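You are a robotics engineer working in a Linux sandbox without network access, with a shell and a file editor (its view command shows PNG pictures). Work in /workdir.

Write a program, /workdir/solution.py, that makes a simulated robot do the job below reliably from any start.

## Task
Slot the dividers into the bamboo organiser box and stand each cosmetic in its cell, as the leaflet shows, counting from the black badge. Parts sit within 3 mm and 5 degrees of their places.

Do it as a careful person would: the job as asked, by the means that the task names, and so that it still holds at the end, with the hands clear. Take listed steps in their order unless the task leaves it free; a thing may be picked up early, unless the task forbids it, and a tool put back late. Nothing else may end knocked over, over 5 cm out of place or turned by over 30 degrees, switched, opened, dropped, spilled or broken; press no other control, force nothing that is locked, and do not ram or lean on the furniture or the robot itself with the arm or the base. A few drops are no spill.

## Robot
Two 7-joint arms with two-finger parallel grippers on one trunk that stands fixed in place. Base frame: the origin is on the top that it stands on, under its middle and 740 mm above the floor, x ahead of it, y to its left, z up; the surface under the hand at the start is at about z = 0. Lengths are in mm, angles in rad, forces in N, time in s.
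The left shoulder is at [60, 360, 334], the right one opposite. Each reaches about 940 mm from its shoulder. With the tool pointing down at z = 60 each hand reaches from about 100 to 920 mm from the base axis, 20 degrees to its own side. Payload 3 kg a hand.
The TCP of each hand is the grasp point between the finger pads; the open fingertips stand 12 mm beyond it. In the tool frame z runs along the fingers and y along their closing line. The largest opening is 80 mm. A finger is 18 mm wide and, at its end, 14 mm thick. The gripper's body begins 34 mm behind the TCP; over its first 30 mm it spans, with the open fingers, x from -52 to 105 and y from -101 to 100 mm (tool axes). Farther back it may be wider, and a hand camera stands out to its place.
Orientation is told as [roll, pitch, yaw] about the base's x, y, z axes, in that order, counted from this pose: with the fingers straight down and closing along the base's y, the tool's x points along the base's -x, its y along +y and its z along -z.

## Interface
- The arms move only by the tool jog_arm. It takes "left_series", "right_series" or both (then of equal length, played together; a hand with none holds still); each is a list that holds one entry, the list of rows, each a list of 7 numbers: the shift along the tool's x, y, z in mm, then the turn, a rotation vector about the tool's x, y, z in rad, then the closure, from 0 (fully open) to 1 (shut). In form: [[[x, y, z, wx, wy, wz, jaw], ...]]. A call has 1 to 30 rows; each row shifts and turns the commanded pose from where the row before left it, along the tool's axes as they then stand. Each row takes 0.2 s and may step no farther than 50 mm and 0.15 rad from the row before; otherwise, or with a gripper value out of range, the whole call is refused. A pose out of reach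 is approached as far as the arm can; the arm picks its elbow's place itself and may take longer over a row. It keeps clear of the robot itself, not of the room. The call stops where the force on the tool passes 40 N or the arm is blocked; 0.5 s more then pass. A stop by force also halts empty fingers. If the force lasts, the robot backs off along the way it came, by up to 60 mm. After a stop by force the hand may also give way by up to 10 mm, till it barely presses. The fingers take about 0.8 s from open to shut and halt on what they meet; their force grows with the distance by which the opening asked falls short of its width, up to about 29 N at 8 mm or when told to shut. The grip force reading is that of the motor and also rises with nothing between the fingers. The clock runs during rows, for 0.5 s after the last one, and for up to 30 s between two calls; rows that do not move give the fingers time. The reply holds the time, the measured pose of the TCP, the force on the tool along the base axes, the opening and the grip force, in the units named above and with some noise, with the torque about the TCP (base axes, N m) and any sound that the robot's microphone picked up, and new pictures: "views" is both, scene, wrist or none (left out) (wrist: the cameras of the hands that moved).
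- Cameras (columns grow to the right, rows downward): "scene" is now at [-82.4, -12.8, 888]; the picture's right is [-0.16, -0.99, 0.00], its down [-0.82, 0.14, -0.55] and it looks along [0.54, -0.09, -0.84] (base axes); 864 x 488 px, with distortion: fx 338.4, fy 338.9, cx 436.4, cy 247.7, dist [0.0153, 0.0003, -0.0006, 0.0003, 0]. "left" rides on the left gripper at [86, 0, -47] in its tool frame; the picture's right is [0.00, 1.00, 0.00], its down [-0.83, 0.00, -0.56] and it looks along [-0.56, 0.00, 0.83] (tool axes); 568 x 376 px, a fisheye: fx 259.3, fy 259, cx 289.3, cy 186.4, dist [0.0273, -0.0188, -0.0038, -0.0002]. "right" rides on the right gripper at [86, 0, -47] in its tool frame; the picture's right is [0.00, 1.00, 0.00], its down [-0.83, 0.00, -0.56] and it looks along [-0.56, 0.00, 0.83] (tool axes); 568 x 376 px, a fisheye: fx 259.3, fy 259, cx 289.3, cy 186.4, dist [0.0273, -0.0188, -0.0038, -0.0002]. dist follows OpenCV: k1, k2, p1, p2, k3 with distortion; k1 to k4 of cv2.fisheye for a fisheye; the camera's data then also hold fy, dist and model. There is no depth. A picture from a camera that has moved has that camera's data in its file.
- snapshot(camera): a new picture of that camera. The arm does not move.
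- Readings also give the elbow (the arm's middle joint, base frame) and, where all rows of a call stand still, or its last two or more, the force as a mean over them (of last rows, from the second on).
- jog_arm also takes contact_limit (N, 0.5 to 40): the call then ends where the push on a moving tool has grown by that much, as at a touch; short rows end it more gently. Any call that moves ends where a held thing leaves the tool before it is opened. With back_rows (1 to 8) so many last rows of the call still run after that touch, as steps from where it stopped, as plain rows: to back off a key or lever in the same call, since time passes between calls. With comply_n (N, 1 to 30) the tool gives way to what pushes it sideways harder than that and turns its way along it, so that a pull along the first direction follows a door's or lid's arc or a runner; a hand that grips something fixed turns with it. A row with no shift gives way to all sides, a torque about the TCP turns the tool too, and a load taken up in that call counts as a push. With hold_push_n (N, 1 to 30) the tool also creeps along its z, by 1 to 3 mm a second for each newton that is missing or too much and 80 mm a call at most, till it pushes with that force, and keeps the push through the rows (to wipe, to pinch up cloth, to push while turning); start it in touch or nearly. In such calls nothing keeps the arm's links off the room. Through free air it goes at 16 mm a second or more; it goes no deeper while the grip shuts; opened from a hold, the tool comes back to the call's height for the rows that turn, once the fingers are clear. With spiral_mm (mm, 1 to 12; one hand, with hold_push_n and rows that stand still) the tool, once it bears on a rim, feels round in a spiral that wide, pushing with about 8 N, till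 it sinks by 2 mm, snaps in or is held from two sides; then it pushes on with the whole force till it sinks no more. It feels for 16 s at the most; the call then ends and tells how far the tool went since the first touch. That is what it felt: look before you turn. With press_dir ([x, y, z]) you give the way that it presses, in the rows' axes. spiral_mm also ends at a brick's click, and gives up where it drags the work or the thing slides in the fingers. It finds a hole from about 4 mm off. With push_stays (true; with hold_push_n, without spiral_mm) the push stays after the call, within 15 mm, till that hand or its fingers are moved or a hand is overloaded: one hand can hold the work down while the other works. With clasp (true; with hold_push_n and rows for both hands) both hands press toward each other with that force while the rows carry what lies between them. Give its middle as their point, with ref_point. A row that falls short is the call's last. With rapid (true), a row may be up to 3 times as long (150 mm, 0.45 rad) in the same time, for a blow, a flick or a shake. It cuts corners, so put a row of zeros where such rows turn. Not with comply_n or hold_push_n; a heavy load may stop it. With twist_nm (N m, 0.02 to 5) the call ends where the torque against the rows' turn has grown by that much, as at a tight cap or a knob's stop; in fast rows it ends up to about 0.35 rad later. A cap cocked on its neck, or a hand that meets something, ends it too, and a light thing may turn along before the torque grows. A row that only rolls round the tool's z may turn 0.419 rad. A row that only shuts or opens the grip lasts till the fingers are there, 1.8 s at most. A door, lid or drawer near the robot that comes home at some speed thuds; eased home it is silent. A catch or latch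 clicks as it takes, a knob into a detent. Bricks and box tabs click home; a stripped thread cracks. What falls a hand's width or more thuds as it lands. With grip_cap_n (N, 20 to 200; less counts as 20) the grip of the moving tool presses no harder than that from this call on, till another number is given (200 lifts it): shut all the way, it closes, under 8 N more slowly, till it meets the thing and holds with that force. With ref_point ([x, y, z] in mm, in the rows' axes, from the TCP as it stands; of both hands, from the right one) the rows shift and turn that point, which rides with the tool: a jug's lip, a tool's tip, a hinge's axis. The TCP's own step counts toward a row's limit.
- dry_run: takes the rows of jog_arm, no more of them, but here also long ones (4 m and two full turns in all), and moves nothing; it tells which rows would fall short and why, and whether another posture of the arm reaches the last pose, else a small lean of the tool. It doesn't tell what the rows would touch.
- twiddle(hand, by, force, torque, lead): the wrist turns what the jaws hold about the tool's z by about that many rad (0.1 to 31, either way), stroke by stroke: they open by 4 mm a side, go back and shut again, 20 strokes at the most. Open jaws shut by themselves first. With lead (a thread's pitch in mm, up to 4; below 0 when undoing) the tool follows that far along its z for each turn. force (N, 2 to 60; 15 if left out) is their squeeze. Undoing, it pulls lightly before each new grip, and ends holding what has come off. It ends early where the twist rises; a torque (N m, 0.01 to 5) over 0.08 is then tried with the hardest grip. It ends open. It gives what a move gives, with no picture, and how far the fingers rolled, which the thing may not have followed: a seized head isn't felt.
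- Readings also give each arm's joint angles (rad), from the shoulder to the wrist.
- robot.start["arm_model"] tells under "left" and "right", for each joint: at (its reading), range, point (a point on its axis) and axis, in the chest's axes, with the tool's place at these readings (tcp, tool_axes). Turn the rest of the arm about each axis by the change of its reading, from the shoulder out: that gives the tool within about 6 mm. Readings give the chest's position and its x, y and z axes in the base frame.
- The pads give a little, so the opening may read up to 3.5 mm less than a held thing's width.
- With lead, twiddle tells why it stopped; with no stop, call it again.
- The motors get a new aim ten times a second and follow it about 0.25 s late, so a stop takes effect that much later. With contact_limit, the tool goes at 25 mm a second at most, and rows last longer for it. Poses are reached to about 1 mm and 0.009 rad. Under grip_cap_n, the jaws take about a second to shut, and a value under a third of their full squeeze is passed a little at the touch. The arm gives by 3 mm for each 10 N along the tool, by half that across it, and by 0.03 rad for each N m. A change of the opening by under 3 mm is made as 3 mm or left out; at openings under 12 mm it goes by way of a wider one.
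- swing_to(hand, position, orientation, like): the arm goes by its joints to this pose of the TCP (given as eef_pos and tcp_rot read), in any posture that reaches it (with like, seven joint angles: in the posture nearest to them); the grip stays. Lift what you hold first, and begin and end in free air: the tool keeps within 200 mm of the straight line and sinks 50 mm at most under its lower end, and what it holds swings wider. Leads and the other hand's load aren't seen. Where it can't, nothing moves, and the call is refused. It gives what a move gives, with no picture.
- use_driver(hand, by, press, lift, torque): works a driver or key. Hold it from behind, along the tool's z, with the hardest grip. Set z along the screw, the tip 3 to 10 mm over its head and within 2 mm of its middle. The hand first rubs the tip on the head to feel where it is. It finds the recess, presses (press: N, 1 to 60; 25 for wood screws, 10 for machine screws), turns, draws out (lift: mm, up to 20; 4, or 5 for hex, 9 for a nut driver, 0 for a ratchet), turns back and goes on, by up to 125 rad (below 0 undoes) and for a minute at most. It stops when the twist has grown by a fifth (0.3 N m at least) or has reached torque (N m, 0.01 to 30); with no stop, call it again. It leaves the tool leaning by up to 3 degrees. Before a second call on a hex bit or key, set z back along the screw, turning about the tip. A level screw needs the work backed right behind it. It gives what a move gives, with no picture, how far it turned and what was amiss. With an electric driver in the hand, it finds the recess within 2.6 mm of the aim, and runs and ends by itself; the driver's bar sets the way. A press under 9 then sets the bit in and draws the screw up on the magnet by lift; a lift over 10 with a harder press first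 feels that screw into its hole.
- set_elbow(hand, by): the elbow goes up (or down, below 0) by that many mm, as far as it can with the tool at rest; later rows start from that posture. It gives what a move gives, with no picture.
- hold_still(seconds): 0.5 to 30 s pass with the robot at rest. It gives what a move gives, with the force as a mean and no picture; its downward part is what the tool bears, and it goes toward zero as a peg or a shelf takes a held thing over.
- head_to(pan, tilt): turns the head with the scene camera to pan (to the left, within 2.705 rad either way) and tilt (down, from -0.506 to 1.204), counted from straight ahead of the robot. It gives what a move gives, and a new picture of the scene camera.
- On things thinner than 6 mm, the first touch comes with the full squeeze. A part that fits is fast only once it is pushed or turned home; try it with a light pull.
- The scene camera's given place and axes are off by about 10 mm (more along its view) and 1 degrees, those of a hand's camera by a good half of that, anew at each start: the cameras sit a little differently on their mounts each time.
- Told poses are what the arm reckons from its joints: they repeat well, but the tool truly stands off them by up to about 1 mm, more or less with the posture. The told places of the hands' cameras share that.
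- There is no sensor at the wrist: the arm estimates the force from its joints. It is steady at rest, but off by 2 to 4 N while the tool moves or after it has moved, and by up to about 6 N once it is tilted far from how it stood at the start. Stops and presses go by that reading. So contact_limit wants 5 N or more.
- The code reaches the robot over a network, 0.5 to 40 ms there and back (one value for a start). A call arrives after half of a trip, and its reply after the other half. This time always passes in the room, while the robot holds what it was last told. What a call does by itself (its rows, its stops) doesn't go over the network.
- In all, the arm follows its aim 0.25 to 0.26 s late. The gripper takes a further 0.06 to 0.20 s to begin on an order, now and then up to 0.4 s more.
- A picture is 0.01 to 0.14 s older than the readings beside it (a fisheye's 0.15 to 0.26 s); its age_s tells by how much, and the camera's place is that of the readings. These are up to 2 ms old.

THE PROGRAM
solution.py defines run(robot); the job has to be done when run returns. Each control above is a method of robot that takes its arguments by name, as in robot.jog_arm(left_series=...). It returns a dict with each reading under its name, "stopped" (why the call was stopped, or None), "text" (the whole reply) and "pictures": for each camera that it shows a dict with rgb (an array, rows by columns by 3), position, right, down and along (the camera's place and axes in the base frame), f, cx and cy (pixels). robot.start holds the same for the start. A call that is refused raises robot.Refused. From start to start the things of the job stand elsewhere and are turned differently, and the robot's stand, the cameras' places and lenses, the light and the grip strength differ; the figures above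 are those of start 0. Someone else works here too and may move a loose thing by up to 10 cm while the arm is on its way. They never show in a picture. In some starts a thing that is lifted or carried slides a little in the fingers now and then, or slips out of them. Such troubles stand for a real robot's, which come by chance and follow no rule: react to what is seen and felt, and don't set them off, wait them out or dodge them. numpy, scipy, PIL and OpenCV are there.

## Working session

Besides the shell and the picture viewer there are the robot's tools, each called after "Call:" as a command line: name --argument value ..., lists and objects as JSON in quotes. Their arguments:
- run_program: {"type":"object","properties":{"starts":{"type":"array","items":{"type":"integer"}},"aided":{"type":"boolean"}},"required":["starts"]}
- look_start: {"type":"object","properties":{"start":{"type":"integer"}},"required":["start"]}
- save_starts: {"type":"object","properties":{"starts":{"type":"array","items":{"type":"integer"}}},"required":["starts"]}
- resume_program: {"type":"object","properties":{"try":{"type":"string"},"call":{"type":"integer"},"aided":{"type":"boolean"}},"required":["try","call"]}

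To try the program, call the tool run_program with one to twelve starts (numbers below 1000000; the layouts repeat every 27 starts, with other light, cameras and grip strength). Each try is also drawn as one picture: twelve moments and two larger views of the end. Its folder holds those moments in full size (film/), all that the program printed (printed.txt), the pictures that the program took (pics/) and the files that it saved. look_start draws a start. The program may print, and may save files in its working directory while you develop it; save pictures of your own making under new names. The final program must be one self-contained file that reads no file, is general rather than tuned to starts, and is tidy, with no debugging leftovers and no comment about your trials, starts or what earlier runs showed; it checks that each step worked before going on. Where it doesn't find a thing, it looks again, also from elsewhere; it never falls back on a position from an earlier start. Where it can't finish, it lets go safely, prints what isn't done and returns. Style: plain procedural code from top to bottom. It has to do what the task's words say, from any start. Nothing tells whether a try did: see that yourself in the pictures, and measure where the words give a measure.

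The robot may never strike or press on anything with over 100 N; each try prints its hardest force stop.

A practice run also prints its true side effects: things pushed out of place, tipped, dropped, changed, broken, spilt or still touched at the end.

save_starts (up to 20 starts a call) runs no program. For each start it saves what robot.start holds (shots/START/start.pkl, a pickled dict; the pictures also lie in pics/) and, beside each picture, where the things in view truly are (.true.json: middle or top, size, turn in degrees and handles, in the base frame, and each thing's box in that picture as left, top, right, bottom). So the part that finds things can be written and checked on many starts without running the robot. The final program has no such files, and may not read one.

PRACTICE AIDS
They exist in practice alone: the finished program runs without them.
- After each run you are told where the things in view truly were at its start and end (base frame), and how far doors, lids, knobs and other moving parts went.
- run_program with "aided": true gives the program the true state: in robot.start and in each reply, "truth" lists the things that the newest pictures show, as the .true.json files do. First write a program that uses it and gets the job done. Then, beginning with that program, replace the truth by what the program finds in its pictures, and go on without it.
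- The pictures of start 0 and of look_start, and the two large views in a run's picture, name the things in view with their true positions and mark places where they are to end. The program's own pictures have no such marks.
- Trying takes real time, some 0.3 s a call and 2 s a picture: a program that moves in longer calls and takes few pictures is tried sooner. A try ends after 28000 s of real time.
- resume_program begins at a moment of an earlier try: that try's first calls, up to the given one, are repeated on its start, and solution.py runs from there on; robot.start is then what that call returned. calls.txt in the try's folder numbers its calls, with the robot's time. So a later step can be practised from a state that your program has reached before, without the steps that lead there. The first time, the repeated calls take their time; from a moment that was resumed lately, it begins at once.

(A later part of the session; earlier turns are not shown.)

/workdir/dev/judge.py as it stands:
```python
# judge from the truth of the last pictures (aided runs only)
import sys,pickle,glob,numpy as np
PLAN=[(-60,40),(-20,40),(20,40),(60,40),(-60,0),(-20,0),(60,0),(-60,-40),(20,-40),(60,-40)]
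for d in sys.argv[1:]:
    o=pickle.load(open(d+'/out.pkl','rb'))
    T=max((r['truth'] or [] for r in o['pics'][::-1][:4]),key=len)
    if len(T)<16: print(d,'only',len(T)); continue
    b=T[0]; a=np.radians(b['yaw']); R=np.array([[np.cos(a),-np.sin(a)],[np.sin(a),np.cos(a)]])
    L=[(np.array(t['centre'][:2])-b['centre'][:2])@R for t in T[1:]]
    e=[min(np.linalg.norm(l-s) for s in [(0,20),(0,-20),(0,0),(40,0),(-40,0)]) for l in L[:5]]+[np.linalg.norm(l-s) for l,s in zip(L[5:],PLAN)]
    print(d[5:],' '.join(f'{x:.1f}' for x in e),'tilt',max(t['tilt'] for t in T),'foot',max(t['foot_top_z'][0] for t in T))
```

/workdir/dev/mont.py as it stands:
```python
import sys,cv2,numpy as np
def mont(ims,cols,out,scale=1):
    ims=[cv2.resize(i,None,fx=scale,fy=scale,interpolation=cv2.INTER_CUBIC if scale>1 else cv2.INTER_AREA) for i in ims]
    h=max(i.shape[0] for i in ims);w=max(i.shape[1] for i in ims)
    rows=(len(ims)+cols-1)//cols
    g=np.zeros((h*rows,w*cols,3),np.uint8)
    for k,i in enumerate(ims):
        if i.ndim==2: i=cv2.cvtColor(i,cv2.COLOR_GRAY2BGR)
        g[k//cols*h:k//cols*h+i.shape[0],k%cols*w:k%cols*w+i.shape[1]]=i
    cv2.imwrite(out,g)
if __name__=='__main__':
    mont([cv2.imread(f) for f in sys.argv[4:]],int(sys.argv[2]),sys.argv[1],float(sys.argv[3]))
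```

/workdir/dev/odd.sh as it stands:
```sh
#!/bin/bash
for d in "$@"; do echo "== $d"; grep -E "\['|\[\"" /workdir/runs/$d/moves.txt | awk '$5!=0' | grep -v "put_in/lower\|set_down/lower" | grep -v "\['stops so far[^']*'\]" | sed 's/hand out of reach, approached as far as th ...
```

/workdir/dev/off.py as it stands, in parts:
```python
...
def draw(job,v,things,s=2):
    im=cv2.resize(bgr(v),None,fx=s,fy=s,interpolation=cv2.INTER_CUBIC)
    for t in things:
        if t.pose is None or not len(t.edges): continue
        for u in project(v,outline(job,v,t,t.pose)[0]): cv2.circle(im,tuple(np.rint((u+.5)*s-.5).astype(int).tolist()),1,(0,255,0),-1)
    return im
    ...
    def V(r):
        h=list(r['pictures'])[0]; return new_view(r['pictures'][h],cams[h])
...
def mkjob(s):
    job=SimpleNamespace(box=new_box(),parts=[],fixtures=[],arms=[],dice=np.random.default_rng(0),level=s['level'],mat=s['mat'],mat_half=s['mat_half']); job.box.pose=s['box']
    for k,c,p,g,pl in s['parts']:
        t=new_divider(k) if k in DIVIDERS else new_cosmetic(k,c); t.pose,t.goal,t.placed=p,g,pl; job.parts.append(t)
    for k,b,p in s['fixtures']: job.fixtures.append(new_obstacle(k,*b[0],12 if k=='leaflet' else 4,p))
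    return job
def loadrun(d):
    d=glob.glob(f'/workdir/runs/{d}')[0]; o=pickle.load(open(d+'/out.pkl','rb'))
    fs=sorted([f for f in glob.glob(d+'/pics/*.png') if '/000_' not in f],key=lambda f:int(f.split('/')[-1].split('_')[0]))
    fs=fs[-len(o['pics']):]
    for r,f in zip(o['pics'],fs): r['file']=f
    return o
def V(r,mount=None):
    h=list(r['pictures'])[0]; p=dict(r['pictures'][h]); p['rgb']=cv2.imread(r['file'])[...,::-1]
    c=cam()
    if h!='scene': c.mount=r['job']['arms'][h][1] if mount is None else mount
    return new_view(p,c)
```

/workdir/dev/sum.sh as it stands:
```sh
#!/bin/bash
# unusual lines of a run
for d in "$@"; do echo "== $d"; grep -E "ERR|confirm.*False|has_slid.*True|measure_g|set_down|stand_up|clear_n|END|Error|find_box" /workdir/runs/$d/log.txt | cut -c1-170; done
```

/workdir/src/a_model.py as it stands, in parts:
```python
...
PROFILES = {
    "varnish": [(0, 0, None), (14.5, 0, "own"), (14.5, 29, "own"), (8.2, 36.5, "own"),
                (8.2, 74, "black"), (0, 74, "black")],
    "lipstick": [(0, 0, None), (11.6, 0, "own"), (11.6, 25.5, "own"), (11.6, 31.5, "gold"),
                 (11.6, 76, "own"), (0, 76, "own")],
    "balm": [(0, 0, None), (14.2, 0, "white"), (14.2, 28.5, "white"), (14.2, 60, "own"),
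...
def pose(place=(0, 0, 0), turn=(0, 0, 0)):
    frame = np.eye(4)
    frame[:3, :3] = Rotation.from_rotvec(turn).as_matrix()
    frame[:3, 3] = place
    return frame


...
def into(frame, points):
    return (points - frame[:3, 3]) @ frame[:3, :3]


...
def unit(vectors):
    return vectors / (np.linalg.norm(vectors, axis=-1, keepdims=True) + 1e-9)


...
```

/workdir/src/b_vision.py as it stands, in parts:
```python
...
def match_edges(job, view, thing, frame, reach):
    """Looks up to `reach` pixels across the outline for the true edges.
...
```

Call:
run_program --starts '[15,16,17,18,19,20,21,22]' --aided true

```text
start 15: the program ran to its end; ended at 1055 s after 658 calls; force stops 0; side effects: none; picture: runs/027_start15/film.png
truly, at the start (base frame, mm): bamboo organiser box middle [560.0, -100.0, 29.0], turned 90.0 degrees; long divider middle [620.0, -330.0, 26.0], turned 90.0 degrees; long divider middle [565.0, -330.0, 26.0], turned 90.0 degrees; short divider middle [505.0, -330.0, 26.0], turned 90.0 degrees; short divider middle [450.0, -330.0, 26.0], turned 90.0 degrees; short divider middle [395.0, -330.0, 26.0], turned 90.0 degrees; nail varnish middle [540.0, 120.0, 45.0], turned 90.0 degrees; nail varnish middle [390.0, 50.0, 45.0], turned 90.0 degrees; nail varnish middle [615.0, 50.0, 45.0], turned 90.0 degrees; nail varnish middle [465.0, 120.0, 45.0], turned 90.0 degrees; lipstick tube middle [615.0, 190.0, 46.0], turned 90.0 degrees; lipstick tube middle [465.0, 50.0, 46.0], turned 90.0 degrees; lipstick tube middle [390.0, 120.0, 46.0], turned 90.0 degrees; balm stick middle [465.0, 190.0, 39.0], turned 90.0 degrees; balm stick middle [540.0, 50.0, 39.0], turned 90.0 degrees; balm stick middle [615.0, 120.0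, 39.0], turned 90.0 degrees
truly, at the end (base frame, mm): bamboo organiser box middle [560.0, -101.0, 29.0], turned 90.0 degrees; long divider middle [580.0, -102.0, 32.0], turned 90.0 degrees; long divider middle [540.0, -101.0, 32.0], turned 90.0 degrees; short divider middle [561.0, -101.0, 32.0], turned 179.0 degrees; short divider middle [560.0, -141.0, 32.0], turned 179.0 degrees; short divider middle [560.0, -61.0, 32.0], turned 180.0 degrees; nail varnish middle [520.0, -160.0, 51.0], turned 94.0 degrees; nail varnish middle [521.0, -120.0, 51.0], turned 87.0 degrees; nail varnish middle [521.0, -83.0, 51.0], turned 93.0 degrees; nail varnish middle [520.0, -41.0, 51.0], turned 92.0 degrees; lipstick tube middle [561.0, -161.0, 52.0], turned 102.0 degrees; lipstick tube middle [560.0, -121.0, 52.0], turned 126.0 degrees; lipstick tube middle [561.0, -41.0, 52.0], turned 121.0 degrees; balm stick middle [601.0, -161.0, 45.0], turned 115.0 degrees; balm stick middle [601.0, -81.0, 45.0], turned 93.0 degrees; balm stick middle [601.0, -41.0, 45.0], turned 117.0 degrees
Setback: the white long divider slipped out of the fingers.
Setback: the green balm does not sit in its place.
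All parts are in place.

start 16: the program ran to its end; ended at 1112 s after 700 calls; force stops 0; side effects: none; picture: runs/027_start16/film.png
truly, at the start (base frame, mm): bamboo organiser box middle [560.0, -100.0, 29.0], turned 90.0 degrees; long divider middle [620.0, -330.0, 26.0], turned 90.0 degrees; long divider middle [565.0, -330.0, 26.0], turned 90.0 degrees; short divider middle [505.0, -330.0, 26.0], turned 90.0 degrees; short divider middle [450.0, -330.0, 26.0], turned 90.0 degrees; short divider middle [395.0, -330.0, 26.0], turned 90.0 degrees; nail varnish middle [540.0, 120.0, 45.0], turned 90.0 degrees; nail varnish middle [390.0, 50.0, 45.0], turned 90.0 degrees; nail varnish middle [615.0, 50.0, 45.0], turned 90.0 degrees; nail varnish middle [465.0, 120.0, 45.0], turned 90.0 degrees; lipstick tube middle [615.0, 190.0, 46.0], turned 90.0 degrees; lipstick tube middle [465.0, 50.0, 46.0], turned 90.0 degrees; lipstick tube middle [390.0, 120.0, 46.0], turned 90.0 degrees; balm stick middle [465.0, 190.0, 39.0], turned 90.0 degrees; balm stick middle [540.0, 50.0, 39.0], turned 90.0 degrees; balm stick middle [615.0, 120.0, 39.0], turned 90.0 degrees
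truly, at the end (base frame, mm): bamboo organiser box middle [560.0, -101.0, 29.0], turned 89.0 degrees; long divider middle [580.0, -102.0, 32.0], turned 89.0 degrees; long divider middle [540.0, -101.0, 32.0], turned 89.0 degrees; short divider middle [560.0, -101.0, 32.0], turned -1.0 degrees; short divider middle [560.0, -141.0, 32.0], turned 0.0 degrees; short divider middle [561.0, -62.0, 32.0], turned 180.0 degrees; nail varnish middle [520.0, -160.0, 51.0], turned 93.0 degrees; nail varnish middle [520.0, -120.0, 51.0], turned 88.0 degrees; nail varnish middle [520.0, -80.0, 51.0], turned 93.0 degrees; nail varnish middle [521.0, -40.0, 51.0], turned 88.0 degrees; lipstick tube middle [559.0, -161.0, 52.0], turned 104.0 degrees; lipstick tube middle [561.0, -120.0, 52.0], turned 125.0 degrees; lipstick tube middle [561.0, -41.0, 52.0], turned 119.0 degrees; balm stick middle [599.0, -163.0, 45.0], turned 117.0 degrees; balm stick middle [600.0, -81.0, 45.0], turned 87.0 degrees; balm stick middle [601.0, -41.0, 45.0], turned 108.0 degrees
Setback: the purple varnish does not sit in its place.
Setback: the yellow varnish does not sit in its place.
All parts are in place.

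start 17: the program ran to its end; ended at 921 s after 572 calls; force stops 0; side effects: none; picture: runs/027_start17/film.png
truly, at the start (base frame, mm): bamboo organiser box middle [560.0, -100.0, 29.0], turned 90.0 degrees; long divider middle [620.0, -330.0, 26.0], turned 90.0 degrees; long divider middle [565.0, -330.0, 26.0], turned 90.0 degrees; short divider middle [505.0, -330.0, 26.0], turned 90.0 degrees; short divider middle [450.0, -330.0, 26.0], turned 90.0 degrees; short divider middle [395.0, -330.0, 26.0], turned 90.0 degrees; nail varnish middle [540.0, 120.0, 45.0], turned 90.0 degrees; nail varnish middle [390.0, 50.0, 45.0], turned 90.0 degrees; nail varnish middle [615.0, 50.0, 45.0], turned 90.0 degrees; nail varnish middle [465.0, 120.0, 45.0], turned 90.0 degrees; lipstick tube middle [615.0, 190.0, 46.0], turned 90.0 degrees; lipstick tube middle [465.0, 50.0, 46.0], turned 90.0 degrees; lipstick tube middle [390.0, 120.0, 46.0], turned 90.0 degrees; balm stick middle [465.0, 190.0, 39.0], turned 90.0 degrees; balm stick middle [540.0, 50.0, 39.0], turned 90.0 degrees; balm stick middle [615.0, 120.0, 39.0], turned 90.0 degrees
truly, at the end (base frame, mm): bamboo organiser box middle [561.0, -101.0, 29.0], turned 90.0 degrees; long divider middle [581.0, -100.0, 32.0], turned 90.0 degrees; long divider middle [541.0, -100.0, 32.0], turned 90.0 degrees; short divider middle [561.0, -101.0, 32.0], turned -180.0 degrees; short divider middle [561.0, -141.0, 32.0], turned -180.0 degrees; short divider middle [561.0, -60.0, 32.0], turned 0.0 degrees; nail varnish middle [521.0, -161.0, 51.0], turned 89.0 degrees; nail varnish middle [521.0, -123.0, 51.0], turned 93.0 degrees; nail varnish middle [521.0, -83.0, 51.0], turned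 89.0 degrees; nail varnish middle [520.0, -41.0, 51.0], turned 88.0 degrees; lipstick tube middle [561.0, -161.0, 52.0], turned 107.0 degrees; lipstick tube middle [559.0, -120.0, 52.0], turned 126.0 degrees; lipstick tube middle [560.0, -41.0, 52.0], turned 123.0 degrees; balm stick middle [601.0, -161.0, 45.0], turned 105.0 degrees; balm stick middle [600.0, -80.0, 45.0], turned 94.0 degrees; balm stick middle [600.0, -41.0, 45.0], turned 99.0 degrees
All parts are in place.

start 18: the program ran to its end; ended at 846 s after 527 calls; force stops 0; side effects: none; picture: runs/027_start18/film.png
truly, at the start (base frame, mm): bamboo organiser box middle [560.0, -100.0, 29.0], turned 90.0 degrees; long divider middle [620.0, -330.0, 26.0], turned 90.0 degrees; long divider middle [565.0, -330.0, 26.0], turned 90.0 degrees; short divider middle [505.0, -330.0, 26.0], turned 90.0 degrees; short divider middle [450.0, -330.0, 26.0], turned 90.0 degrees; short divider middle [395.0, -330.0, 26.0], turned 90.0 degrees; nail varnish middle [540.0, 120.0, 45.0], turned 90.0 degrees; nail varnish middle [390.0, 50.0, 45.0], turned 90.0 degrees; nail varnish middle [615.0, 50.0, 45.0], turned 90.0 degrees; nail varnish middle [465.0, 120.0, 45.0], turned 90.0 degrees; lipstick tube middle [615.0, 190.0, 46.0], turned 90.0 degrees; lipstick tube middle [465.0, 50.0, 46.0], turned 90.0 degrees; lipstick tube middle [390.0, 120.0, 46.0], turned 90.0 degrees; balm stick middle [465.0, 190.0, 39.0], turned 90.0 degrees; balm stick middle [540.0, 50.0, 39.0], turned 90.0 degrees; balm stick middle [615.0, 120.0, 39.0], turned 90.0 degrees
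truly, at the end (base frame, mm): bamboo organiser box middle [558.0, -99.0, 29.0], turned 90.0 degrees; long divider middle [538.0, -99.0, 32.0], turned 90.0 degrees; long divider middle [578.0, -99.0, 32.0], turned 90.0 degrees; short divider middle [557.0, -100.0, 32.0], turned 0.0 degrees; short divider middle [558.0, -139.0, 32.0], turned 0.0 degrees; short divider middle [557.0, -59.0, 32.0], turned 0.0 degrees; nail varnish middle [518.0, -159.0, 51.0], turned 91.0 degrees; nail varnish middle [518.0, -119.0, 51.0], turned 85.0 degrees; nail varnish middle [518.0, -80.0, 51.0], turned 94.0 degrees; nail varnish middle [517.0, -39.0, 51.0], turned 90.0 degrees; lipstick tube middle [557.0, -160.0, 52.0], turned 93.0 degrees; lipstick tube middle [558.0, -120.0, 52.0], turned 123.0 degrees; lipstick tube middle [556.0, -39.0, 52.0], turned 116.0 degrees; balm stick middle [598.0, -158.0, 45.0], turned 113.0 degrees; balm stick middle [597.0, -80.0, 45.0], turned 90.0 degrees; balm stick middle [597.0, -40.0, 45.0], turned 106.0 degrees
Setback: the white long divider slipped out of the fingers.
All parts are in place.

start 19: the program ran to its end; ended at 833 s after 520 calls; force stops 0; side effects: none; picture: runs/027_start19/film.png
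truly, at the start (base frame, mm): bamboo organiser box middle [560.0, -100.0, 29.0], turned 90.0 degrees; long divider middle [620.0, -330.0, 26.0], turned 90.0 degrees; long divider middle [565.0, -330.0, 26.0], turned 90.0 degrees; short divider middle [505.0, -330.0, 26.0], turned 90.0 degrees; short divider middle [450.0, -330.0, 26.0], turned 90.0 degrees; short divider middle [395.0, -330.0, 26.0], turned 90.0 degrees; nail varnish middle [540.0, 120.0, 45.0], turned 90.0 degrees; nail varnish middle [390.0, 50.0, 45.0], turned 90.0 degrees; nail varnish middle [615.0, 50.0, 45.0], turned 90.0 degrees; nail varnish middle [465.0, 120.0, 45.0], turned 90.0 degrees; lipstick tube middle [615.0, 190.0, 46.0], turned 90.0 degrees; lipstick tube middle [465.0, 50.0, 46.0], turned 90.0 degrees; lipstick tube middle [390.0, 120.0, 46.0], turned 90.0 degrees; balm stick middle [465.0, 190.0, 39.0], turned 90.0 degrees; balm stick middle [540.0, 50.0, 39.0], turned 90.0 degrees; balm stick middle [615.0, 120.0, 39.0], turned 90.0 degrees
truly, at the end (base frame, mm): bamboo organiser box middle [560.0, -101.0, 29.0], turned 90.0 degrees; long divider middle [580.0, -100.0, 32.0], turned 90.0 degrees; long divider middle [540.0, -100.0, 32.0], turned 90.0 degrees; short divider middle [560.0, -100.0, 32.0], turned 0.0 degrees; short divider middle [559.0, -140.0, 32.0], turned 179.0 degrees; short divider middle [560.0, -60.0, 32.0], turned 180.0 degrees; nail varnish middle [520.0, -160.0, 51.0], turned 90.0 degrees; nail varnish middle [520.0, -121.0, 51.0], turned 90.0 degrees; nail varnish middle [520.0, -80.0, 51.0], turned 90.0 degrees; nail varnish middle [521.0, -40.0, 51.0], turned 93.0 degrees; lipstick tube middle [560.0, -161.0, 52.0], turned 105.0 degrees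; lipstick tube middle [560.0, -120.0, 52.0], turned 114.0 degrees; lipstick tube middle [561.0, -40.0, 52.0], turned 116.0 degrees; balm stick middle [600.0, -161.0, 45.0], turned 110.0 degrees; balm stick middle [601.0, -81.0, 45.0], turned 89.0 degrees; balm stick middle [601.0, -41.0, 45.0], turned 104.0 degrees
All parts are in place.

start 20: the program ran to its end; ended at 922 s after 569 calls; force stops 0; side effects: none; picture: runs/027_start20/film.png
truly, at the start (base frame, mm): bamboo organiser box middle [560.0, -100.0, 29.0], turned 90.0 degrees; long divider middle [620.0, -330.0, 26.0], turned 90.0 degrees; long divider middle [565.0, -330.0, 26.0], turned 90.0 degrees; short divider middle [505.0, -330.0, 26.0], turned 90.0 degrees; short divider middle [450.0, -330.0, 26.0], turned 90.0 degrees; short divider middle [395.0, -330.0, 26.0], turned 90.0 degrees; nail varnish middle [540.0, 120.0, 45.0], turned 90.0 degrees; nail varnish middle [390.0, 50.0, 45.0], turned 90.0 degrees; nail varnish middle [615.0, 50.0, 45.0], turned 90.0 degrees; nail varnish middle [465.0, 120.0, 45.0], turned 90.0 degrees; lipstick tube middle [615.0, 190.0, 46.0], turned 90.0 degrees; lipstick tube middle [465.0, 50.0, 46.0], turned 90.0 degrees; lipstick tube middle [390.0, 120.0, 46.0], turned 90.0 degrees; balm stick middle [465.0, 190.0, 39.0], turned 90.0 degrees; balm stick middle [540.0, 50.0, 39.0], turned 90.0 degrees; balm stick middle [615.0, 120.0, 39.0], turned 90.0 degrees
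truly, at the end (base frame, mm): bamboo organiser box middle [560.0, -101.0, 29.0], turned 90.0 degrees; long divider middle [581.0, -101.0, 32.0], turned 90.0 degrees; long divider middle [541.0, -101.0, 32.0], turned 90.0 degrees; short divider middle [560.0, -102.0, 32.0], turned -180.0 degrees; short divider middle [560.0, -141.0, 32.0], turned -180.0 degrees; short divider middle [561.0, -61.0, 32.0], turned 0.0 degrees; nail varnish middle [521.0, -161.0, 51.0], turned 87.0 degrees; nail varnish middle [519.0, -122.0, 51.0], turned 87.0 degrees; nail varnish middle [520.0, -82.0, 51.0], turned 89.0 degrees; nail varnish middle [521.0, -41.0, 51.0], turned 94.0 degrees; lipstick tube middle [562.0, -162.0, 52.0], turned 95.0 degrees; lipstick tube middle [561.0, -121.0, 52.0], turned 116.0 degrees; lipstick tube middle [560.0, -42.0, 52.0], turned 120.0 degrees; balm stick middle [600.0, -161.0, 45.0], turned -95.0 degrees; balm stick middle [600.0, -82.0, 45.0], turned 90.0 degrees; balm stick middle [600.0, -42.0, 45.0], turned 111.0 degrees
Setback: the green balm slipped out of the fingers.
All parts are in place.

start 21: the program ran to its end; ended at 979 s after 611 calls; force stops 0; side effects: none; picture: runs/027_start21/film.png
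truly, at the start (base frame, mm): bamboo organiser box middle [560.0, -100.0, 29.0], turned 90.0 degrees; long divider middle [620.0, -330.0, 26.0], turned 90.0 degrees; long divider middle [565.0, -330.0, 26.0], turned 90.0 degrees; short divider middle [505.0, -330.0, 26.0], turned 90.0 degrees; short divider middle [450.0, -330.0, 26.0], turned 90.0 degrees; short divider middle [395.0, -330.0, 26.0], turned 90.0 degrees; nail varnish middle [540.0, 120.0, 45.0], turned 90.0 degrees; nail varnish middle [390.0, 50.0, 45.0], turned 90.0 degrees; nail varnish middle [615.0, 50.0, 45.0], turned 90.0 degrees; nail varnish middle [465.0, 120.0, 45.0], turned 90.0 degrees; lipstick tube middle [615.0, 190.0, 46.0], turned 90.0 degrees; lipstick tube middle [465.0, 50.0, 46.0], turned 90.0 degrees; lipstick tube middle [390.0, 120.0, 46.0], turned 90.0 degrees; balm stick middle [465.0, 190.0, 39.0], turned 90.0 degrees; balm stick middle [540.0, 50.0, 39.0], turned 90.0 degrees; balm stick middle [615.0, 120.0, 39.0], turned 90.0 degrees
truly, at the end (base frame, mm): bamboo organiser box middle [560.0, -101.0, 29.0], turned 90.0 degrees; long divider middle [580.0, -101.0, 32.0], turned 90.0 degrees; long divider middle [540.0, -101.0, 32.0], turned 90.0 degrees; short divider middle [560.0, -101.0, 32.0], turned -180.0 degrees; short divider middle [560.0, -141.0, 32.0], turned -180.0 degrees; short divider middle [561.0, -62.0, 32.0], turned 0.0 degrees; nail varnish middle [521.0, -160.0, 51.0], turned 92.0 degrees; nail varnish middle [522.0, -120.0, 51.0], turned 86.0 degrees; nail varnish middle [520.0, -81.0, 51.0], turned 88.0 degrees; nail varnish middle [519.0, -41.0, 51.0], turned 92.0 degrees; lipstick tube middle [560.0, -161.0, 52.0], turned 95.0 degrees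; lipstick tube middle [559.0, -121.0, 52.0], turned 117.0 degrees; lipstick tube middle [561.0, -41.0, 52.0], turned 120.0 degrees; balm stick middle [600.0, -162.0, 45.0], turned 116.0 degrees; balm stick middle [601.0, -79.0, 45.0], turned 93.0 degrees; balm stick middle [601.0, -41.0, 45.0], turned 110.0 degrees
Setback: the purple varnish does not sit in its place.
All parts are in place.

start 22: the program ran to its end; ended at 926 s after 571 calls; force stops 0; side effects: none; picture: runs/027_start22/film.png
truly, at the start (base frame, mm): bamboo organiser box middle [560.0, -100.0, 29.0], turned 90.0 degrees; long divider middle [620.0, -330.0, 26.0], turned 90.0 degrees; long divider middle [565.0, -330.0, 26.0], turned 90.0 degrees; short divider middle [505.0, -330.0, 26.0], turned 90.0 degrees; short divider middle [450.0, -330.0, 26.0], turned 90.0 degrees; short divider middle [395.0, -330.0, 26.0], turned 90.0 degrees; nail varnish middle [540.0, 120.0, 45.0], turned 90.0 degrees; nail varnish middle [390.0, 50.0, 45.0], turned 90.0 degrees; nail varnish middle [615.0, 50.0, 45.0], turned 90.0 degrees; nail varnish middle [465.0, 120.0, 45.0], turned 90.0 degrees; lipstick tube middle [615.0, 190.0, 46.0], turned 90.0 degrees; lipstick tube middle [465.0, 50.0, 46.0], turned 90.0 degrees; lipstick tube middle [390.0, 120.0, 46.0], turned 90.0 degrees; balm stick middle [465.0, 190.0, 39.0], turned 90.0 degrees; balm stick middle [540.0, 50.0, 39.0], turned 90.0 degrees; balm stick middle [615.0, 120.0, 39.0], turned 90.0 degrees
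truly, at the end (base frame, mm): bamboo organiser box middle [561.0, -101.0, 29.0], turned 89.0 degrees; long divider middle [581.0, -102.0, 32.0], turned 89.0 degrees; long divider middle [541.0, -101.0, 32.0], turned 89.0 degrees; short divider middle [561.0, -102.0, 32.0], turned 179.0 degrees; short divider middle [560.0, -141.0, 32.0], turned 0.0 degrees; short divider middle [561.0, -61.0, 32.0], turned 179.0 degrees; nail varnish middle [520.0, -161.0, 51.0], turned 91.0 degrees; nail varnish middle [521.0, -121.0, 51.0], turned 86.0 degrees; nail varnish middle [521.0, -80.0, 51.0], turned 88.0 degrees; nail varnish middle [521.0, -41.0, 51.0], turned 94.0 degrees; lipstick tube middle [560.0, -161.0, 52.0], turned 106.0 degrees; lipstick tube middle [560.0, -121.0, 52.0], turned 121.0 degrees; lipstick tube middle [561.0, -41.0, 52.0], turned 124.0 degrees; balm stick middle [600.0, -162.0, 45.0], turned 114.0 degrees; balm stick middle [601.0, -81.0, 45.0], turned 91.0 degrees; balm stick middle [602.0, -43.0, 45.0], turned 125.0 degrees
Setback: the purple varnish does not sit in its place.
All parts are in place.
```

```bash
cd /workdir; python3 dev/judge.py runs/027*; for s in 15 16 17 18 19 20 21 22; do dev/sum.sh 027_start$s | cut -c1-135; dev/odd.sh 027_start$s | tail -n +2 | sed 's/; the commanded.*//' | cut -c1-230; done
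```

```text
027_start15 1.0 0.0 1.0 0.0 0.0 1.0 1.4 2.2 0.0 1.0 0.0 1.0 1.0 1.0 1.0 tilt 0 foot 14.0
027_start16 0.7 0.3 0.0 0.7 1.0 1.1 0.5 0.5 0.3 0.0 1.7 0.0 1.3 0.8 0.7 tilt 1 foot 14.0
027_start17 1.0 1.0 0.0 0.0 1.0 0.0 2.0 2.0 1.0 0.0 2.2 1.0 0.0 1.4 1.0 tilt 1 foot 14.0
027_start18 0.0 0.0 1.4 0.0 1.0 0.0 0.0 1.0 1.0 1.4 1.0 2.0 1.0 1.4 1.4 tilt 0 foot 14.0
027_start19 1.0 1.0 1.0 1.4 1.0 1.0 0.0 1.0 1.4 0.0 1.0 1.4 0.0 1.0 1.0 tilt 0 foot 14.0
027_start20 1.0 1.0 1.0 0.0 1.0 1.0 1.4 1.0 1.0 2.2 1.0 1.0 0.0 1.0 1.0 tilt 0 foot 14.0
027_start21 0.0 0.0 0.0 0.0 1.4 1.4 2.2 0.0 1.0 0.0 1.0 1.0 1.0 2.2 1.0 tilt 0 foot 14.0
027_start22 0.7 0.3 1.0 0.3 0.7 0.7 0.8 0.5 1.3 0.0 0.7 1.0 0.3 0.8 1.3 tilt 0 foot 14.0
== 027_start15
 140 ERR deal_with the white long divider slipped out of the fingers
 301    has_slid purple varnish <[520.  -80.4 101.8] y59.3 t0.3> err[ 0.  -1.4 -0.2] true y93.0 t0 -> True m [0.68]
 304    measure_grip purple varnish <[518.5 -76.9 133.9] y59.3 t0.7> err[-1.5  2.1  3.9] true y93.0 t0 -> None m [0.35 0.44 0.59 0.98]
 314    confirm purple varnish <[521.  -83.3  51. ] y89.7 t0.0> err[ 0.  -1.3  0. ] true y93.0 t0 -> False m [0.59]
 395    confirm yellow varnish <[519.8 -41.5  51. ] y89.6 t0.0> err[-0.2 -0.5  0. ] true y92.0 t0 -> False m [0.66]
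 454    confirm orange lipstick <[557.7 -38.4  52. ] y89.7 t0.0> err[-3.3  2.6  0. ] true y121.0 t0 -> False m [0.67]
 510    has_slid blue balm <[600.2 -81.6  94.9] y59.6 t0.3> err[-0.8 -0.6 -0.1] true y93.0 t0 -> True m [0.69]
 518    measure_grip blue balm <[599.3 -79.9 124. ] y59.6 t2.3> err[-0.7  1.1  0. ] true y93.0 t0 -> None m [0.39 0.52 0.5  0.78]
 564    confirm green balm <[ 597.2 -162.6   45. ] y89.5 t0.0> err[-0.8  0.4  0. ] true y115.0 t0 -> False m [0.89]
 584    confirm green balm <[ 598.  -162.7   45. ] y89.5 t0.0> err[0.  0.3 0. ] true y115.0 t0 -> False m [0.83]
 584 ERR deal_with the green balm does not sit in its place
 658 END clock 1054.8 cpu 40 pics 124
140 216.8 attempt/deal_with/pick_up right 6 [619.8, -328.6, 77.6] [0.002, -0.002, 1.571] [-0.2, -0.3, -1.5] 0.0 [0.1, 0.5, -0.0, 2.2, 0.0, 0.5, -1.6] ['stopped in row 4 (right hand): the held thing left the tool
== 027_start16
 126    has_slid white long divider <[ 538.6 -100.5   81.4] y-89.8 t0.1> err[-0.4 -0.5 -0.6] true y90.0 t0 -> True m [0.86]
 137    measure_grip white long divider <[ 539.  -101.2  110.6] y-89.9 t0.6> err[-1.  -0.2 -0.4] true y90.0 t0 -> None m [0.4  0.15 0.1
 156    measure_grip white long divider <[ 539.  -100.5  106.9] y-90.2 t0.2> err[-0.  -0.5  0.9] true y90.0 t0 -> None m [0.44 0.12 0.1
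 175    measure_grip white long divider <[ 538.3 -101.2  107. ] y-90.2 t0.3> err[-0.7 -1.2  1. ] true y90.0 t0 -> None m [0.41 0.16 0.1
 315    has_slid purple varnish <[519.3 -80.8 100.5] y-46.1 t0.2> err[ 0.3 -0.8 -0.5] true y93.0 t0 -> True m [0.67]
 318    measure_grip purple varnish <[518.3 -77.7 133.5] y-46.1 t1.3> err[-0.7  2.3  3.5] true y93.0 t0 -> None m [0.34 0.7  0.   0.96]
 328    confirm purple varnish <[521.6 -83.2  50.4] y89.2 t0.0> err[ 0.6 -0.2 -0.6] true y93.0 t0 -> False m [0.62]
 350    confirm purple varnish <[520.6 -82.5  50.3] y89.1 t0.0> err[-0.4  0.5 -0.7] true y93.0 t0 -> False m [0.84]
 350 ERR deal_with the purple varnish does not sit in its place
 454    has_slid yellow varnish <[521.1 -39.6 100.1] y-68.4 t0.1> err[ 0.1 -0.6 -0.9] true y89.0 t0 -> True m [0.72]
 457    measure_grip yellow varnish <[521.2 -36.2 134.5] y-68.4 t1.1> err[0.2 2.8 3.5] true y89.0 t0 -> None m [0.49 0.72 0.19 1.  ]
 467    confirm yellow varnish <[521.4 -43.9  50.3] y89.2 t0.0> err[-0.6 -0.9 -0.7] true y88.0 t0 -> False m [0.72]
 487    confirm yellow varnish <[521.7 -42.5  50.3] y89.1 t0.0> err[-0.3  0.5 -0.7] true y88.0 t0 -> False m [0.84]
 487 ERR deal_with the yellow varnish does not sit in its place
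 574    has_slid orange lipstick <[560.8 -41.  101. ] y111.6 t0.3> err[ 0.8  0.  -1. ] true y119.0 t0 -> True m [0.68]
 582    measure_grip orange lipstick <[560.5 -41.7 129.1] y111.6 t0.7> err[ 0.5 -0.7 -1.9] true y119.0 t0 -> None m [0.33 0.23 0.32 0.7
 621    has_slid blue balm <[600.9 -82.1  94.6] y-91.3 t0.2> err[-0.1 -0.1 -0.4] true y87.0 t1 -> True m [0.61]
 630    measure_grip blue balm <[600.9 -81.9 123.3] y-91.3 t1.6> err[ 0.9  0.1 -0.7] true y87.0 t1 -> None m [0.33 0.44 0.45 0.45]
 700 END clock 1112.0 cpu 49 pics 132
== 027_start17
 144    has_slid white long divider <[ 579.8 -101.4   81.7] y-90.1 t0.2> err[-0.2 -0.4 -0.3] true y90.0 t0 -> True m [0.96]
 155    measure_grip white long divider <[ 580.8 -100.9   99.2] y-90.1 t0.6> err[ -0.2   0.1 -11.8] true y90.0 t0 -> None m [0.26 0.12 
 268    has_slid purple varnish <[520.5 -80.6 100.6] y-45.0 t0.1> err[ 0.5 -1.6 -0.4] true y88.0 t1 -> True m [0.68]
 271    measure_grip purple varnish <[519.4 -77.4 134.9] y-45.0 t1.7> err[-0.6  1.6  3.9] true y88.0 t0 -> None m [0.39 0.28 0.   0.98]
 281    confirm purple varnish <[521.8 -84.   50.9] y90.0 t0.0> err[ 0.8 -1.  -0.1] true y88.0 t0 -> False m [0.6]
 331    has_slid teal varnish <[ 521.5 -122.1  100.6] y7.6 t0.3> err[ 0.5 -2.1 -0.4] true y93.0 t0 -> True m [0.67]
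 334    measure_grip teal varnish <[ 521.5 -119.4  132.9] y7.6 t0.1> err[0.5 0.6 2.9] true y93.0 t0 -> None m [0.5  0.   0.   0.96]
 344    confirm teal varnish <[ 520.3 -124.2   50.9] y90.0 t0.0> err[-0.7 -1.2 -0.1] true y93.0 t0 -> False m [0.66]
 398    has_slid red lipstick <[ 560.9 -122.3  103. ] y-142.5 t0.0> err[ 0.9 -1.3  0. ] true y126.0 t0 -> True m [0.71]
 406    measure_grip red lipstick <[ 560.6 -121.6  131.1] y-142.5 t1.6> err[ 0.6 -1.6  1.1] true y126.0 t0 -> None m [0.32 0.43 0.42 0.
 528    confirm green balm <[ 599.9 -163.2   44.9] y90.0 t0.0> err[-0.1 -1.2 -0.1] true y106.0 t0 -> False m [0.79]
 572 END clock 921.2 cpu 38 pics 108
== 027_start18
 121 ERR deal_with the white long divider slipped out of the fingers
 185    measure_grip white long divider <[540.4 -99.6 112.5] y89.5 t6.0> err[-0.6 -0.6  0.5] true y90.0 t6 -> None m [0.26 0.16 0.18 0.
 320    has_slid purple varnish <[517.7 -79.2 100.5] y-52.2 t0.1> err[ 0.7 -0.2 -0.5] true y94.0 t0 -> True m [0.62]
 331    measure_grip purple varnish <[517.4 -78.6 131.3] y-52.2 t0.6> err[-0.6  0.4  1.3] true y94.0 t0 -> None m [0.43 0.49 0.29 0.98]
 527 END clock 846.3 cpu 39 pics 98
121 192.1 attempt/deal_with/pick_up right 6 [564.5, -330.7, 84.3] [-0.004, -0.002, 1.571] [-1.6, 2.6, 0.1] 0.0 [0.2, 0.3, -0.1, 2.4, 0.1, 0.4, -1.6] ['stopped in row 4 (right hand): the held thing left the tool
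== 027_start19
 125    has_slid white long divider <[ 539.7 -100.3   81.4] y-90.1 t0.1> err[ 0.7  0.7 -0.6] true y90.0 t0 -> True m [0.96]
 136    measure_grip white long divider <[ 538.9 -101.4  111.6] y-90.3 t0.3> err[-0.1 -0.4  0.6] true y90.0 t0 -> None m [0.51 0.23 0.2
 231    has_slid black short divider <[559.1 -60.9  81.8] y179.7 t0.2> err[0.1 0.1 1.8] true y180.0 t0 -> True m [0.9]
 239    measure_grip black short divider <[560.1 -60.7 110.2] y179.6 t0.3> err[ 0.1 -0.7  1.2] true y180.0 t0 -> None m [0.27 0.27 0.28
 341    confirm yellow varnish <[520.5 -40.8  51. ] y89.6 t0.0> err[-0.5 -0.8  0. ] true y93.0 t0 -> False m [0.68]
 392    has_slid orange lipstick <[560.6 -41.  101.4] y-52.7 t0.1> err[-0.4 -1.   2.4] true y116.0 t0 -> True m [0.93]
 400    measure_grip orange lipstick <[560.2 -40.9 129.3] y-52.7 t0.3> err[-0.8 -0.9  1.3] true y116.0 t0 -> None m [0.45 0.27 0.27 0.8
 475    has_slid green balm <[ 599.9 -161.2   95. ] y-15.2 t0.1> err[-0.1 -0.2  0. ] true y110.0 t0 -> True m [0.95]
 483    measure_grip green balm <[ 599.9 -161.8  125.3] y-15.2 t0.4> err[-0.1 -0.8  1.3] true y110.0 t0 -> None m [0.47 0.59 0.51 0.88]
 520 END clock 833.2 cpu 38 pics 99
== 027_start20
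 202    has_slid black short divider <[ 560.4 -141.8   81.5] y179.8 t0.2> err[0.4 0.2 5.5] true y180.0 t0 -> True m [0.9]
 210    measure_grip black short divider <[ 559.7 -141.9  105.3] y179.7 t0.4> err[-0.3  0.1  0.3] true y180.0 t0 -> None m [0.21 0.18 0
 427 ERR deal_with the green balm slipped out of the fingers
 533 set_down (right,<[0. 0. 0.] y0.0 t0.0>) -> None 0.2s
 533 stand_up (green balm) -> None 0.6s
 569 END clock 921.8 cpu 40 pics 107
427 672.0 attempt/deal_with/pick_up left 6 [465.4, 189.9, 105.8] [0.002, 0.0, -1.276] [1.5, -1.5, -0.5] 0.0 [0.2, 0.1, 0.2, 2.6, -0.1, 0.4, -0.8] ['stopped in row 4 (left hand): the held thing left the tool
== 027_start21
 125    has_slid white long divider <[539.6 -99.8  82.2] y-90.1 t0.2> err[-0.4  0.2  0.2] true y90.0 t0 -> True m [0.79]
 136    measure_grip white long divider <[ 539.9 -100.4  110.2] y-90.1 t0.1> err[-0.1 -0.4  0.2] true y90.0 t0 -> None m [0.43 0.09 0.1
 268    has_slid purple varnish <[519.6 -81.  101. ] y-59.8 t0.4> err[-0.4 -1.  -0. ] true y88.0 t0 -> True m [0.72]
 271    measure_grip purple varnish <[519.2 -77.  135.2] y-59.8 t1.1> err[-0.8  2.   4.2] true y88.0 t0 -> None m [0.39 0.   0.   1.  ]
 281    confirm purple varnish <[521.1 -84.4  50.9] y90.3 t0.0> err[ 0.1 -1.4 -0.1] true y88.0 t0 -> False m [0.61]
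 302    confirm purple varnish <[520.9 -82.9  50.9] y90.1 t0.0> err[-0.1  0.1 -0.1] true y88.0 t0 -> False m [0.84]
 302 ERR deal_with the purple varnish does not sit in its place
 409    has_slid yellow varnish <[519.4 -41.3 100.6] y22.6 t0.2> err[-0.6 -1.3 -0.4] true y91.0 t1 -> True m [0.71]
 420    measure_grip yellow varnish <[518.4 -40.3 131.7] y22.6 t0.4> err[-0.6 -0.3  1.7] true y91.0 t0 -> None m [0.26 0.41 0.38 0.78]
 430    confirm yellow varnish <[519.  -42.5  50.8] y90.3 t0.0> err[ 0.  -1.5 -0.2] true y92.0 t0 -> False m [0.71]
 481    has_slid orange lipstick <[559.4 -42.2 101.1] y-37.0 t0.2> err[-0.6 -1.2  0.1] true y120.0 t1 -> True m [0.62]
 489    measure_grip orange lipstick <[558.8 -41.8 131.7] y-37.1 t0.6> err[-1.2 -0.8  0.7] true y120.0 t1 -> None m [0.39 0.3  0.28 0.7
 528    has_slid blue balm <[599.  -81.   94.5] y-82.1 t0.1> err[-1.  -2.  -0.5] true y93.0 t1 -> True m [0.56]
 537    measure_grip blue balm <[598.6 -81.  126.4] y-82.2 t1.7> err[-1.4 -1.   2.4] true y93.0 t1 -> None m [0.32 0.44 0.32 0.47]
 611 END clock 978.8 cpu 40 pics 116
== 027_start22
 255    has_slid purple varnish <[520.6 -81.  101. ] y-60.7 t0.3> err[ 0.6 -1.  -0. ] true y88.0 t1 -> True m [0.61]
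 258    measure_grip purple varnish <[519.3 -77.7 134.6] y-60.7 t0.9> err[-0.7  2.3  4.6] true y88.0 t1 -> None m [0.55 0.   0.42 0.89]
 268    confirm purple varnish <[522.3 -83.1  51.1] y89.2 t0.0> err[ 0.3 -0.1  0.1] true y88.0 t0 -> False m [0.63]
 290    confirm purple varnish <[521.4 -82.4  51.1] y89.2 t0.0> err[-0.6  0.6  0.1] true y88.0 t0 -> False m [0.84]
 290 ERR deal_with the purple varnish does not sit in its place
 404    confirm yellow varnish <[521.1 -41.   51.1] y89.1 t0.0> err[ 0.1 -0.   0.1] true y94.0 t0 -> False m [0.64]
 490    has_slid blue balm <[601.7 -81.8  94.8] y-135.9 t0.3> err[-0.3 -0.8 -0.2] true y91.0 t1 -> True m [0.7]
 498    measure_grip blue balm <[601.2 -80.5 124.5] y-135.9 t2.2> err[0.2 0.5 0.5] true y91.0 t1 -> None m [0.33 0.42 0.36 0.74]
 571 END clock 926.0 cpu 35 pics 107
```

```bash
cd /workdir && awk '$1>=138 && $1<=186' runs/027_start16/moves.txt | grep -E "lead_in|lower" | cut -c1-190; awk '$1>=124 && $1<=186' runs/027_start16/log.txt | grep -E "lower|confirm"| cut -c1-150; awk '$1>=170 && $1<=196' runs/027_start18/moves.txt | grep -E "lead_in|lower" | cut -c1-190;  awk '$1>=160 && $1<=176' runs/027_start18/log.txt | cut -c1-150; cat > /tmp/t.py <<'E'
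exec(open('/workdir/dev/off.py').read())
ims=[]
for d,n,crop in (('027_start17',268,(200,560,400,760)),('027_start21',528,(200,560,400,760)),('027_start17',149,None)):
    o=loadrun(d); r=min(o['pics'],key=lambda r:abs(r['n']-n)); job=mkjob(r['job']); v=V(r); print(r['n'],r['stack'][-3:])
    im=draw(job,v,[p for p in job.parts if p.pose is not None and p.pose[2,3]>70],2)
    crop=crop or (60,420,400,760)
    ims.append(im[crop[0]:crop[1],crop[2]:crop[3]])
mont(ims,3,'/workdir/dev/m.png',1.2)
E
python3 /tmp/t.py
```

```text
142 224.3 deal_with/put_in/lead_in right 17 [539.4, -101.1, 72.9] [0.005, -0.011, 1.569] [-0.3, 1.2, 0.4] 3.7 [0.8, 0.5, -0.3, 2.2, 0.3, 0.5, -1.3] 
143 226.4 deal_with/put_in/lower right 8 [539.4, -100.9, 52.4] [0.005, -0.01, 1.567] [-0.7, 0.8, 0.7] 3.4 [0.8, 0.5, -0.3, 2.2, 0.3, 0.5, -1.3] 
144 228.2 deal_with/put_in/lower right 12 [539.4, -100.7, 51.1] [0.003, -0.012, 1.569] [-1.4, 1.0, 1.7] 3.4 [0.8, 0.5, -0.3, 2.2, 0.3, 0.4, -1.3] ['stopped in row 6 (right hand): the force o
161 258.9 deal_with/put_in/lead_in right 17 [539.7, -101.5, 75.5] [0.0, -0.012, 1.571] [-1.4, 1.3, -0.3] 3.4 [0.8, 0.5, -0.3, 2.2, 0.3, 0.5, -1.3] 
162 261.0 deal_with/put_in/lower right 8 [539.5, -101.0, 54.9] [0.009, -0.012, 1.569] [-1.2, 0.2, -0.6] 3.4 [0.8, 0.5, -0.3, 2.2, 0.3, 0.5, -1.3] 
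163 262.4 deal_with/put_in/lower right 12 [539.5, -100.9, 54.5] [0.009, -0.014, 1.569] [-1.1, 1.0, 0.0] 3.4 [0.8, 0.5, -0.3, 2.2, 0.3, 0.5, -1.3] ['stopped in row 5 (right hand): the force o
180 292.3 deal_with/put_in/lead_in right 17 [538.8, -101.6, 79.4] [0.008, -0.019, 1.573] [-1.6, 1.3, -0.1] 3.4 [0.8, 0.4, -0.3, 2.2, 0.3, 0.5, -1.3] 
181 294.4 deal_with/put_in/lower right 8 [538.9, -101.4, 59.1] [0.008, -0.019, 1.573] [-1.1, -0.3, 0.0] 3.4 [0.8, 0.5, -0.3, 2.2, 0.3, 0.5, -1.3] 
182 296.7 deal_with/put_in/lower right 12 [539.2, -101.4, 54.5] [0.007, -0.016, 1.571] [-0.6, -1.0, 1.1] 3.4 [0.8, 0.5, -0.3, 2.2, 0.3, 0.5, -1.3] ['stopped in row 9 (right hand): the force 
 144    lower white long divider <[ 539.3 -100.8   36.1] y-90.2 t0.2> err[ -0.7  -0.8 -45.9] true y90.0 t1 -> False m []
 163    lower white long divider <[ 539.  -100.7   36.3] y-90.3 t0.2> err[ -1.   -0.7 -44.7] true y90.0 t0 -> False m []
 182    lower white long divider <[ 538.8 -101.3   32.6] y-90.1 t0.2> err[ -1.2  -1.3 -48.4] true y90.0 t1 -> True m []
 186    confirm white long divider <[ 539.  -101.5   31.4] y90.0 t0.0> err[-0.  -1.5 -0.6] true y90.0 t0 -> True m [0.95]
172 277.6 deal_with/put_in/lead_in right 17 [541.0, -102.0, 75.0] [-0.002, -0.007, 1.565] [-0.3, -1.6, 8.1] 3.4 [0.8, 0.5, -0.3, 2.2, 0.3, 0.5, -1.3] 
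173 278.9 deal_with/put_in/lower right 8 [540.5, -102.5, 70.0] [0.002, -0.005, 1.564] [-2.5, -0.5, 4.9] 3.4 [0.8, 0.5, -0.3, 2.2, 0.3, 0.5, -1.3] ['stopped in row 4 (right hand): the force o
190 309.4 deal_with/put_in/lead_in right 17 [538.1, -98.7, 72.5] [0.004, 0.101, 1.578] [-0.4, 2.4, 2.7] 3.4 [0.9, 0.5, -0.4, 2.2, 0.1, 0.6, -1.1] 
191 311.5 deal_with/put_in/lower right 8 [537.9, -99.0, 51.3] [-0.002, 0.113, 1.578] [0.3, 1.7, 1.8] 3.4 [0.9, 0.5, -0.3, 2.2, 0.2, 0.5, -1.1] 
192 314.0 deal_with/put_in/lower right 12 [538.3, -99.3, 46.7] [-0.001, 0.11, 1.58] [-0.2, 1.2, 1.3] 3.4 [0.9, 0.5, -0.3, 2.2, 0.2, 0.5, -1.1] ['stopped in row 10 (right hand): the force on 
 165    close_on white long divider <[ 620.  -329.9   25.8] y89.7 t0.0> err[-0.   0.1 -0.2] true y90.0 t0 -> None m [0.96 0.96]
 170    has_slid white long divider <[ 540.5 -100.    81.4] y89.9 t0.1> err[ 0.5  0.  -0.6] true y90.0 t0 -> False m [0.89]
 173    lower white long divider <[ 540.5 -101.7   55.3] y89.6 t0.3> err[  0.5  -1.7 -26.7] true y90.0 t0 -> False m []
 176   dry look left hand would fall short: row 5, 6 (row 5: the arm would meet the other arm; short by 38.0 mm and 0.052 rad;
268 ['put_in', 'line_up', 'snap']
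528 ['put_in', 'line_up', 'snap']
151 ['side_view', 'look', 'snap']
```

View /workdir/dev/m.png

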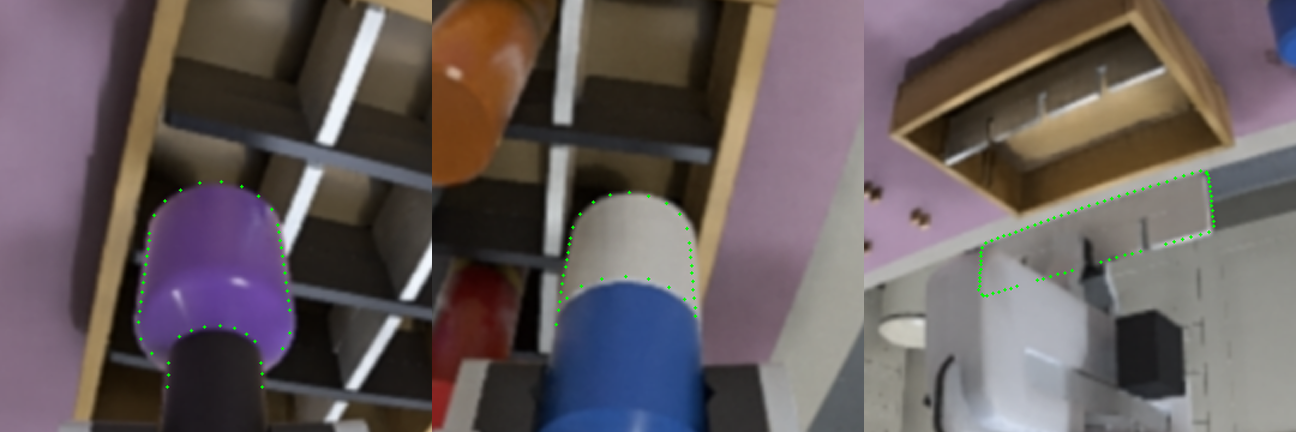

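```bash
cd /workdir && grep -h "lower.*divider" runs/0{17,21,27}*/log.txt | sed 's/.*<\[\(.*\)\] y.*/\1/' | awk '{printf "%.0f\n",$3}' | sort -n | uniq -c | tr '\n' ';'; echo; awk '$1==144 || $1==145' runs/027_start16/moves.txt | cut -c100-500; grep -ho "[a-z ]*\(sound\|click\|thud\)[a-z :]*" runs/0*/moves.txt | sort | uniq -c
cat > dev/t12.py <<'E'
# residuals of model outline against pictures at true poses, by kind and height
exec(open('/workdir/dev/off.py').read())
import collections
acc=collections.defaultdict(list)
for d in sorted(glob.glob('/workdir/runs/027*')):
    o=loadrun(d.split('/')[-1])
    for r in o['pics']:
        st=r['stack']
        if not ('line_up' in st or 'close_on' in st) : continue
        job=mkjob(r['job']); h=list(r['pictures'])[0]
        mode='side' if 'side_view' in st else 'own' if 'line_up' in st else 'hover'
        if mode=='hover': continue
        held=[p for p in job.parts if p.pose is not None and p.pose[2,3]>70 and p.kind in PROFILES]
        if not held: continue
        p=held[0]; v=V(r)
        q=min(r['truth'],key=lambda q:np.linalg.norm(q['centre']-p.pose[:3,3]))
        if np.linalg.norm(q['centre']-p.pose[:3,3])>2: continue
        pts,ac,off,n=match_edges(job,v,p,p.pose,4)
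        L=into(p.pose,pts); A=unit(ac)@p.pose[:3,:3]; mm=off/np.linalg.norm(ac,axis=1)
        for l,a,m in zip(L,A,mm):
            z=l[2]+p.height/2
            key=('w',int(z//15*15)) if abs(a[2])<0.02 else ('up' if a[2]>0.3 else 'dn' if a[2]<-.3 else 'lat',round(z,1))
            acc[p.kind,mode,key].append(m)
last=None
for k in sorted(acc):
    if len(acc[k])<8: continue
    if k[:2]!=last: print(); print(*k[:2],end=': '); last=k[:2]
    print(f'{k[2][0]}{k[2][1]}={np.median(acc[k]):+.2f}',end=' ')
E
python3 dev/t12.py
```

```text
      1 26;      2 30;     10 31;     54 32;     11 33;      3 34;      2 36;      1 55;
1.7] 3.4 [0.8, 0.5, -0.3, 2.2, 0.3, 0.4, -1.3] ['stopped in row 6 (right hand): the force on the tool changed by as much as was asked; the commanded pose now lies on the']
, -0.7] 3.4 [0.8, 0.4, -0.3, 2.2, 0.3, 0.5, -1.3] 

balm own: dn0.0=-0.20 dn28.5=-1.60 lat-0.0=+0.29 w0=+0.64 w15=+0.53 w30=-0.49 
balm side: dn-0.0=-0.18 dn28.5=-2.20 up60.0=-0.33 up62.0=-0.38 w0=+0.18 w15=+0.37 w30=-1.31 w45=-1.18 
lipstick own: dn0.0=+0.08 dn25.5=-0.23 dn31.5=-0.67 lat0.0=-0.26 w0=-0.65 w15=+0.36 w30=-0.13 w45=-0.35 
lipstick side: dn0.0=-0.73 dn25.5=+0.46 dn31.5=-0.43 up76.0=+0.00 w0=-0.89 w15=-0.57 w30=-0.98 w45=-1.15 w60=-0.65 
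varnish own: dn-0.0=-0.23 dn36.5=-0.93 lat-0.0=-0.64 lat29.0=+0.30 up29.0=+0.29 w0=-0.63 w15=+0.02 w30=-0.08 w45=+0.56 
varnish side: dn-0.0=-1.05 dn36.5=-2.88 up74.0=+3.25 w0=+0.17 w15=+0.55 w30=+0.51 w45=+0.83 w60=-1.16 
```

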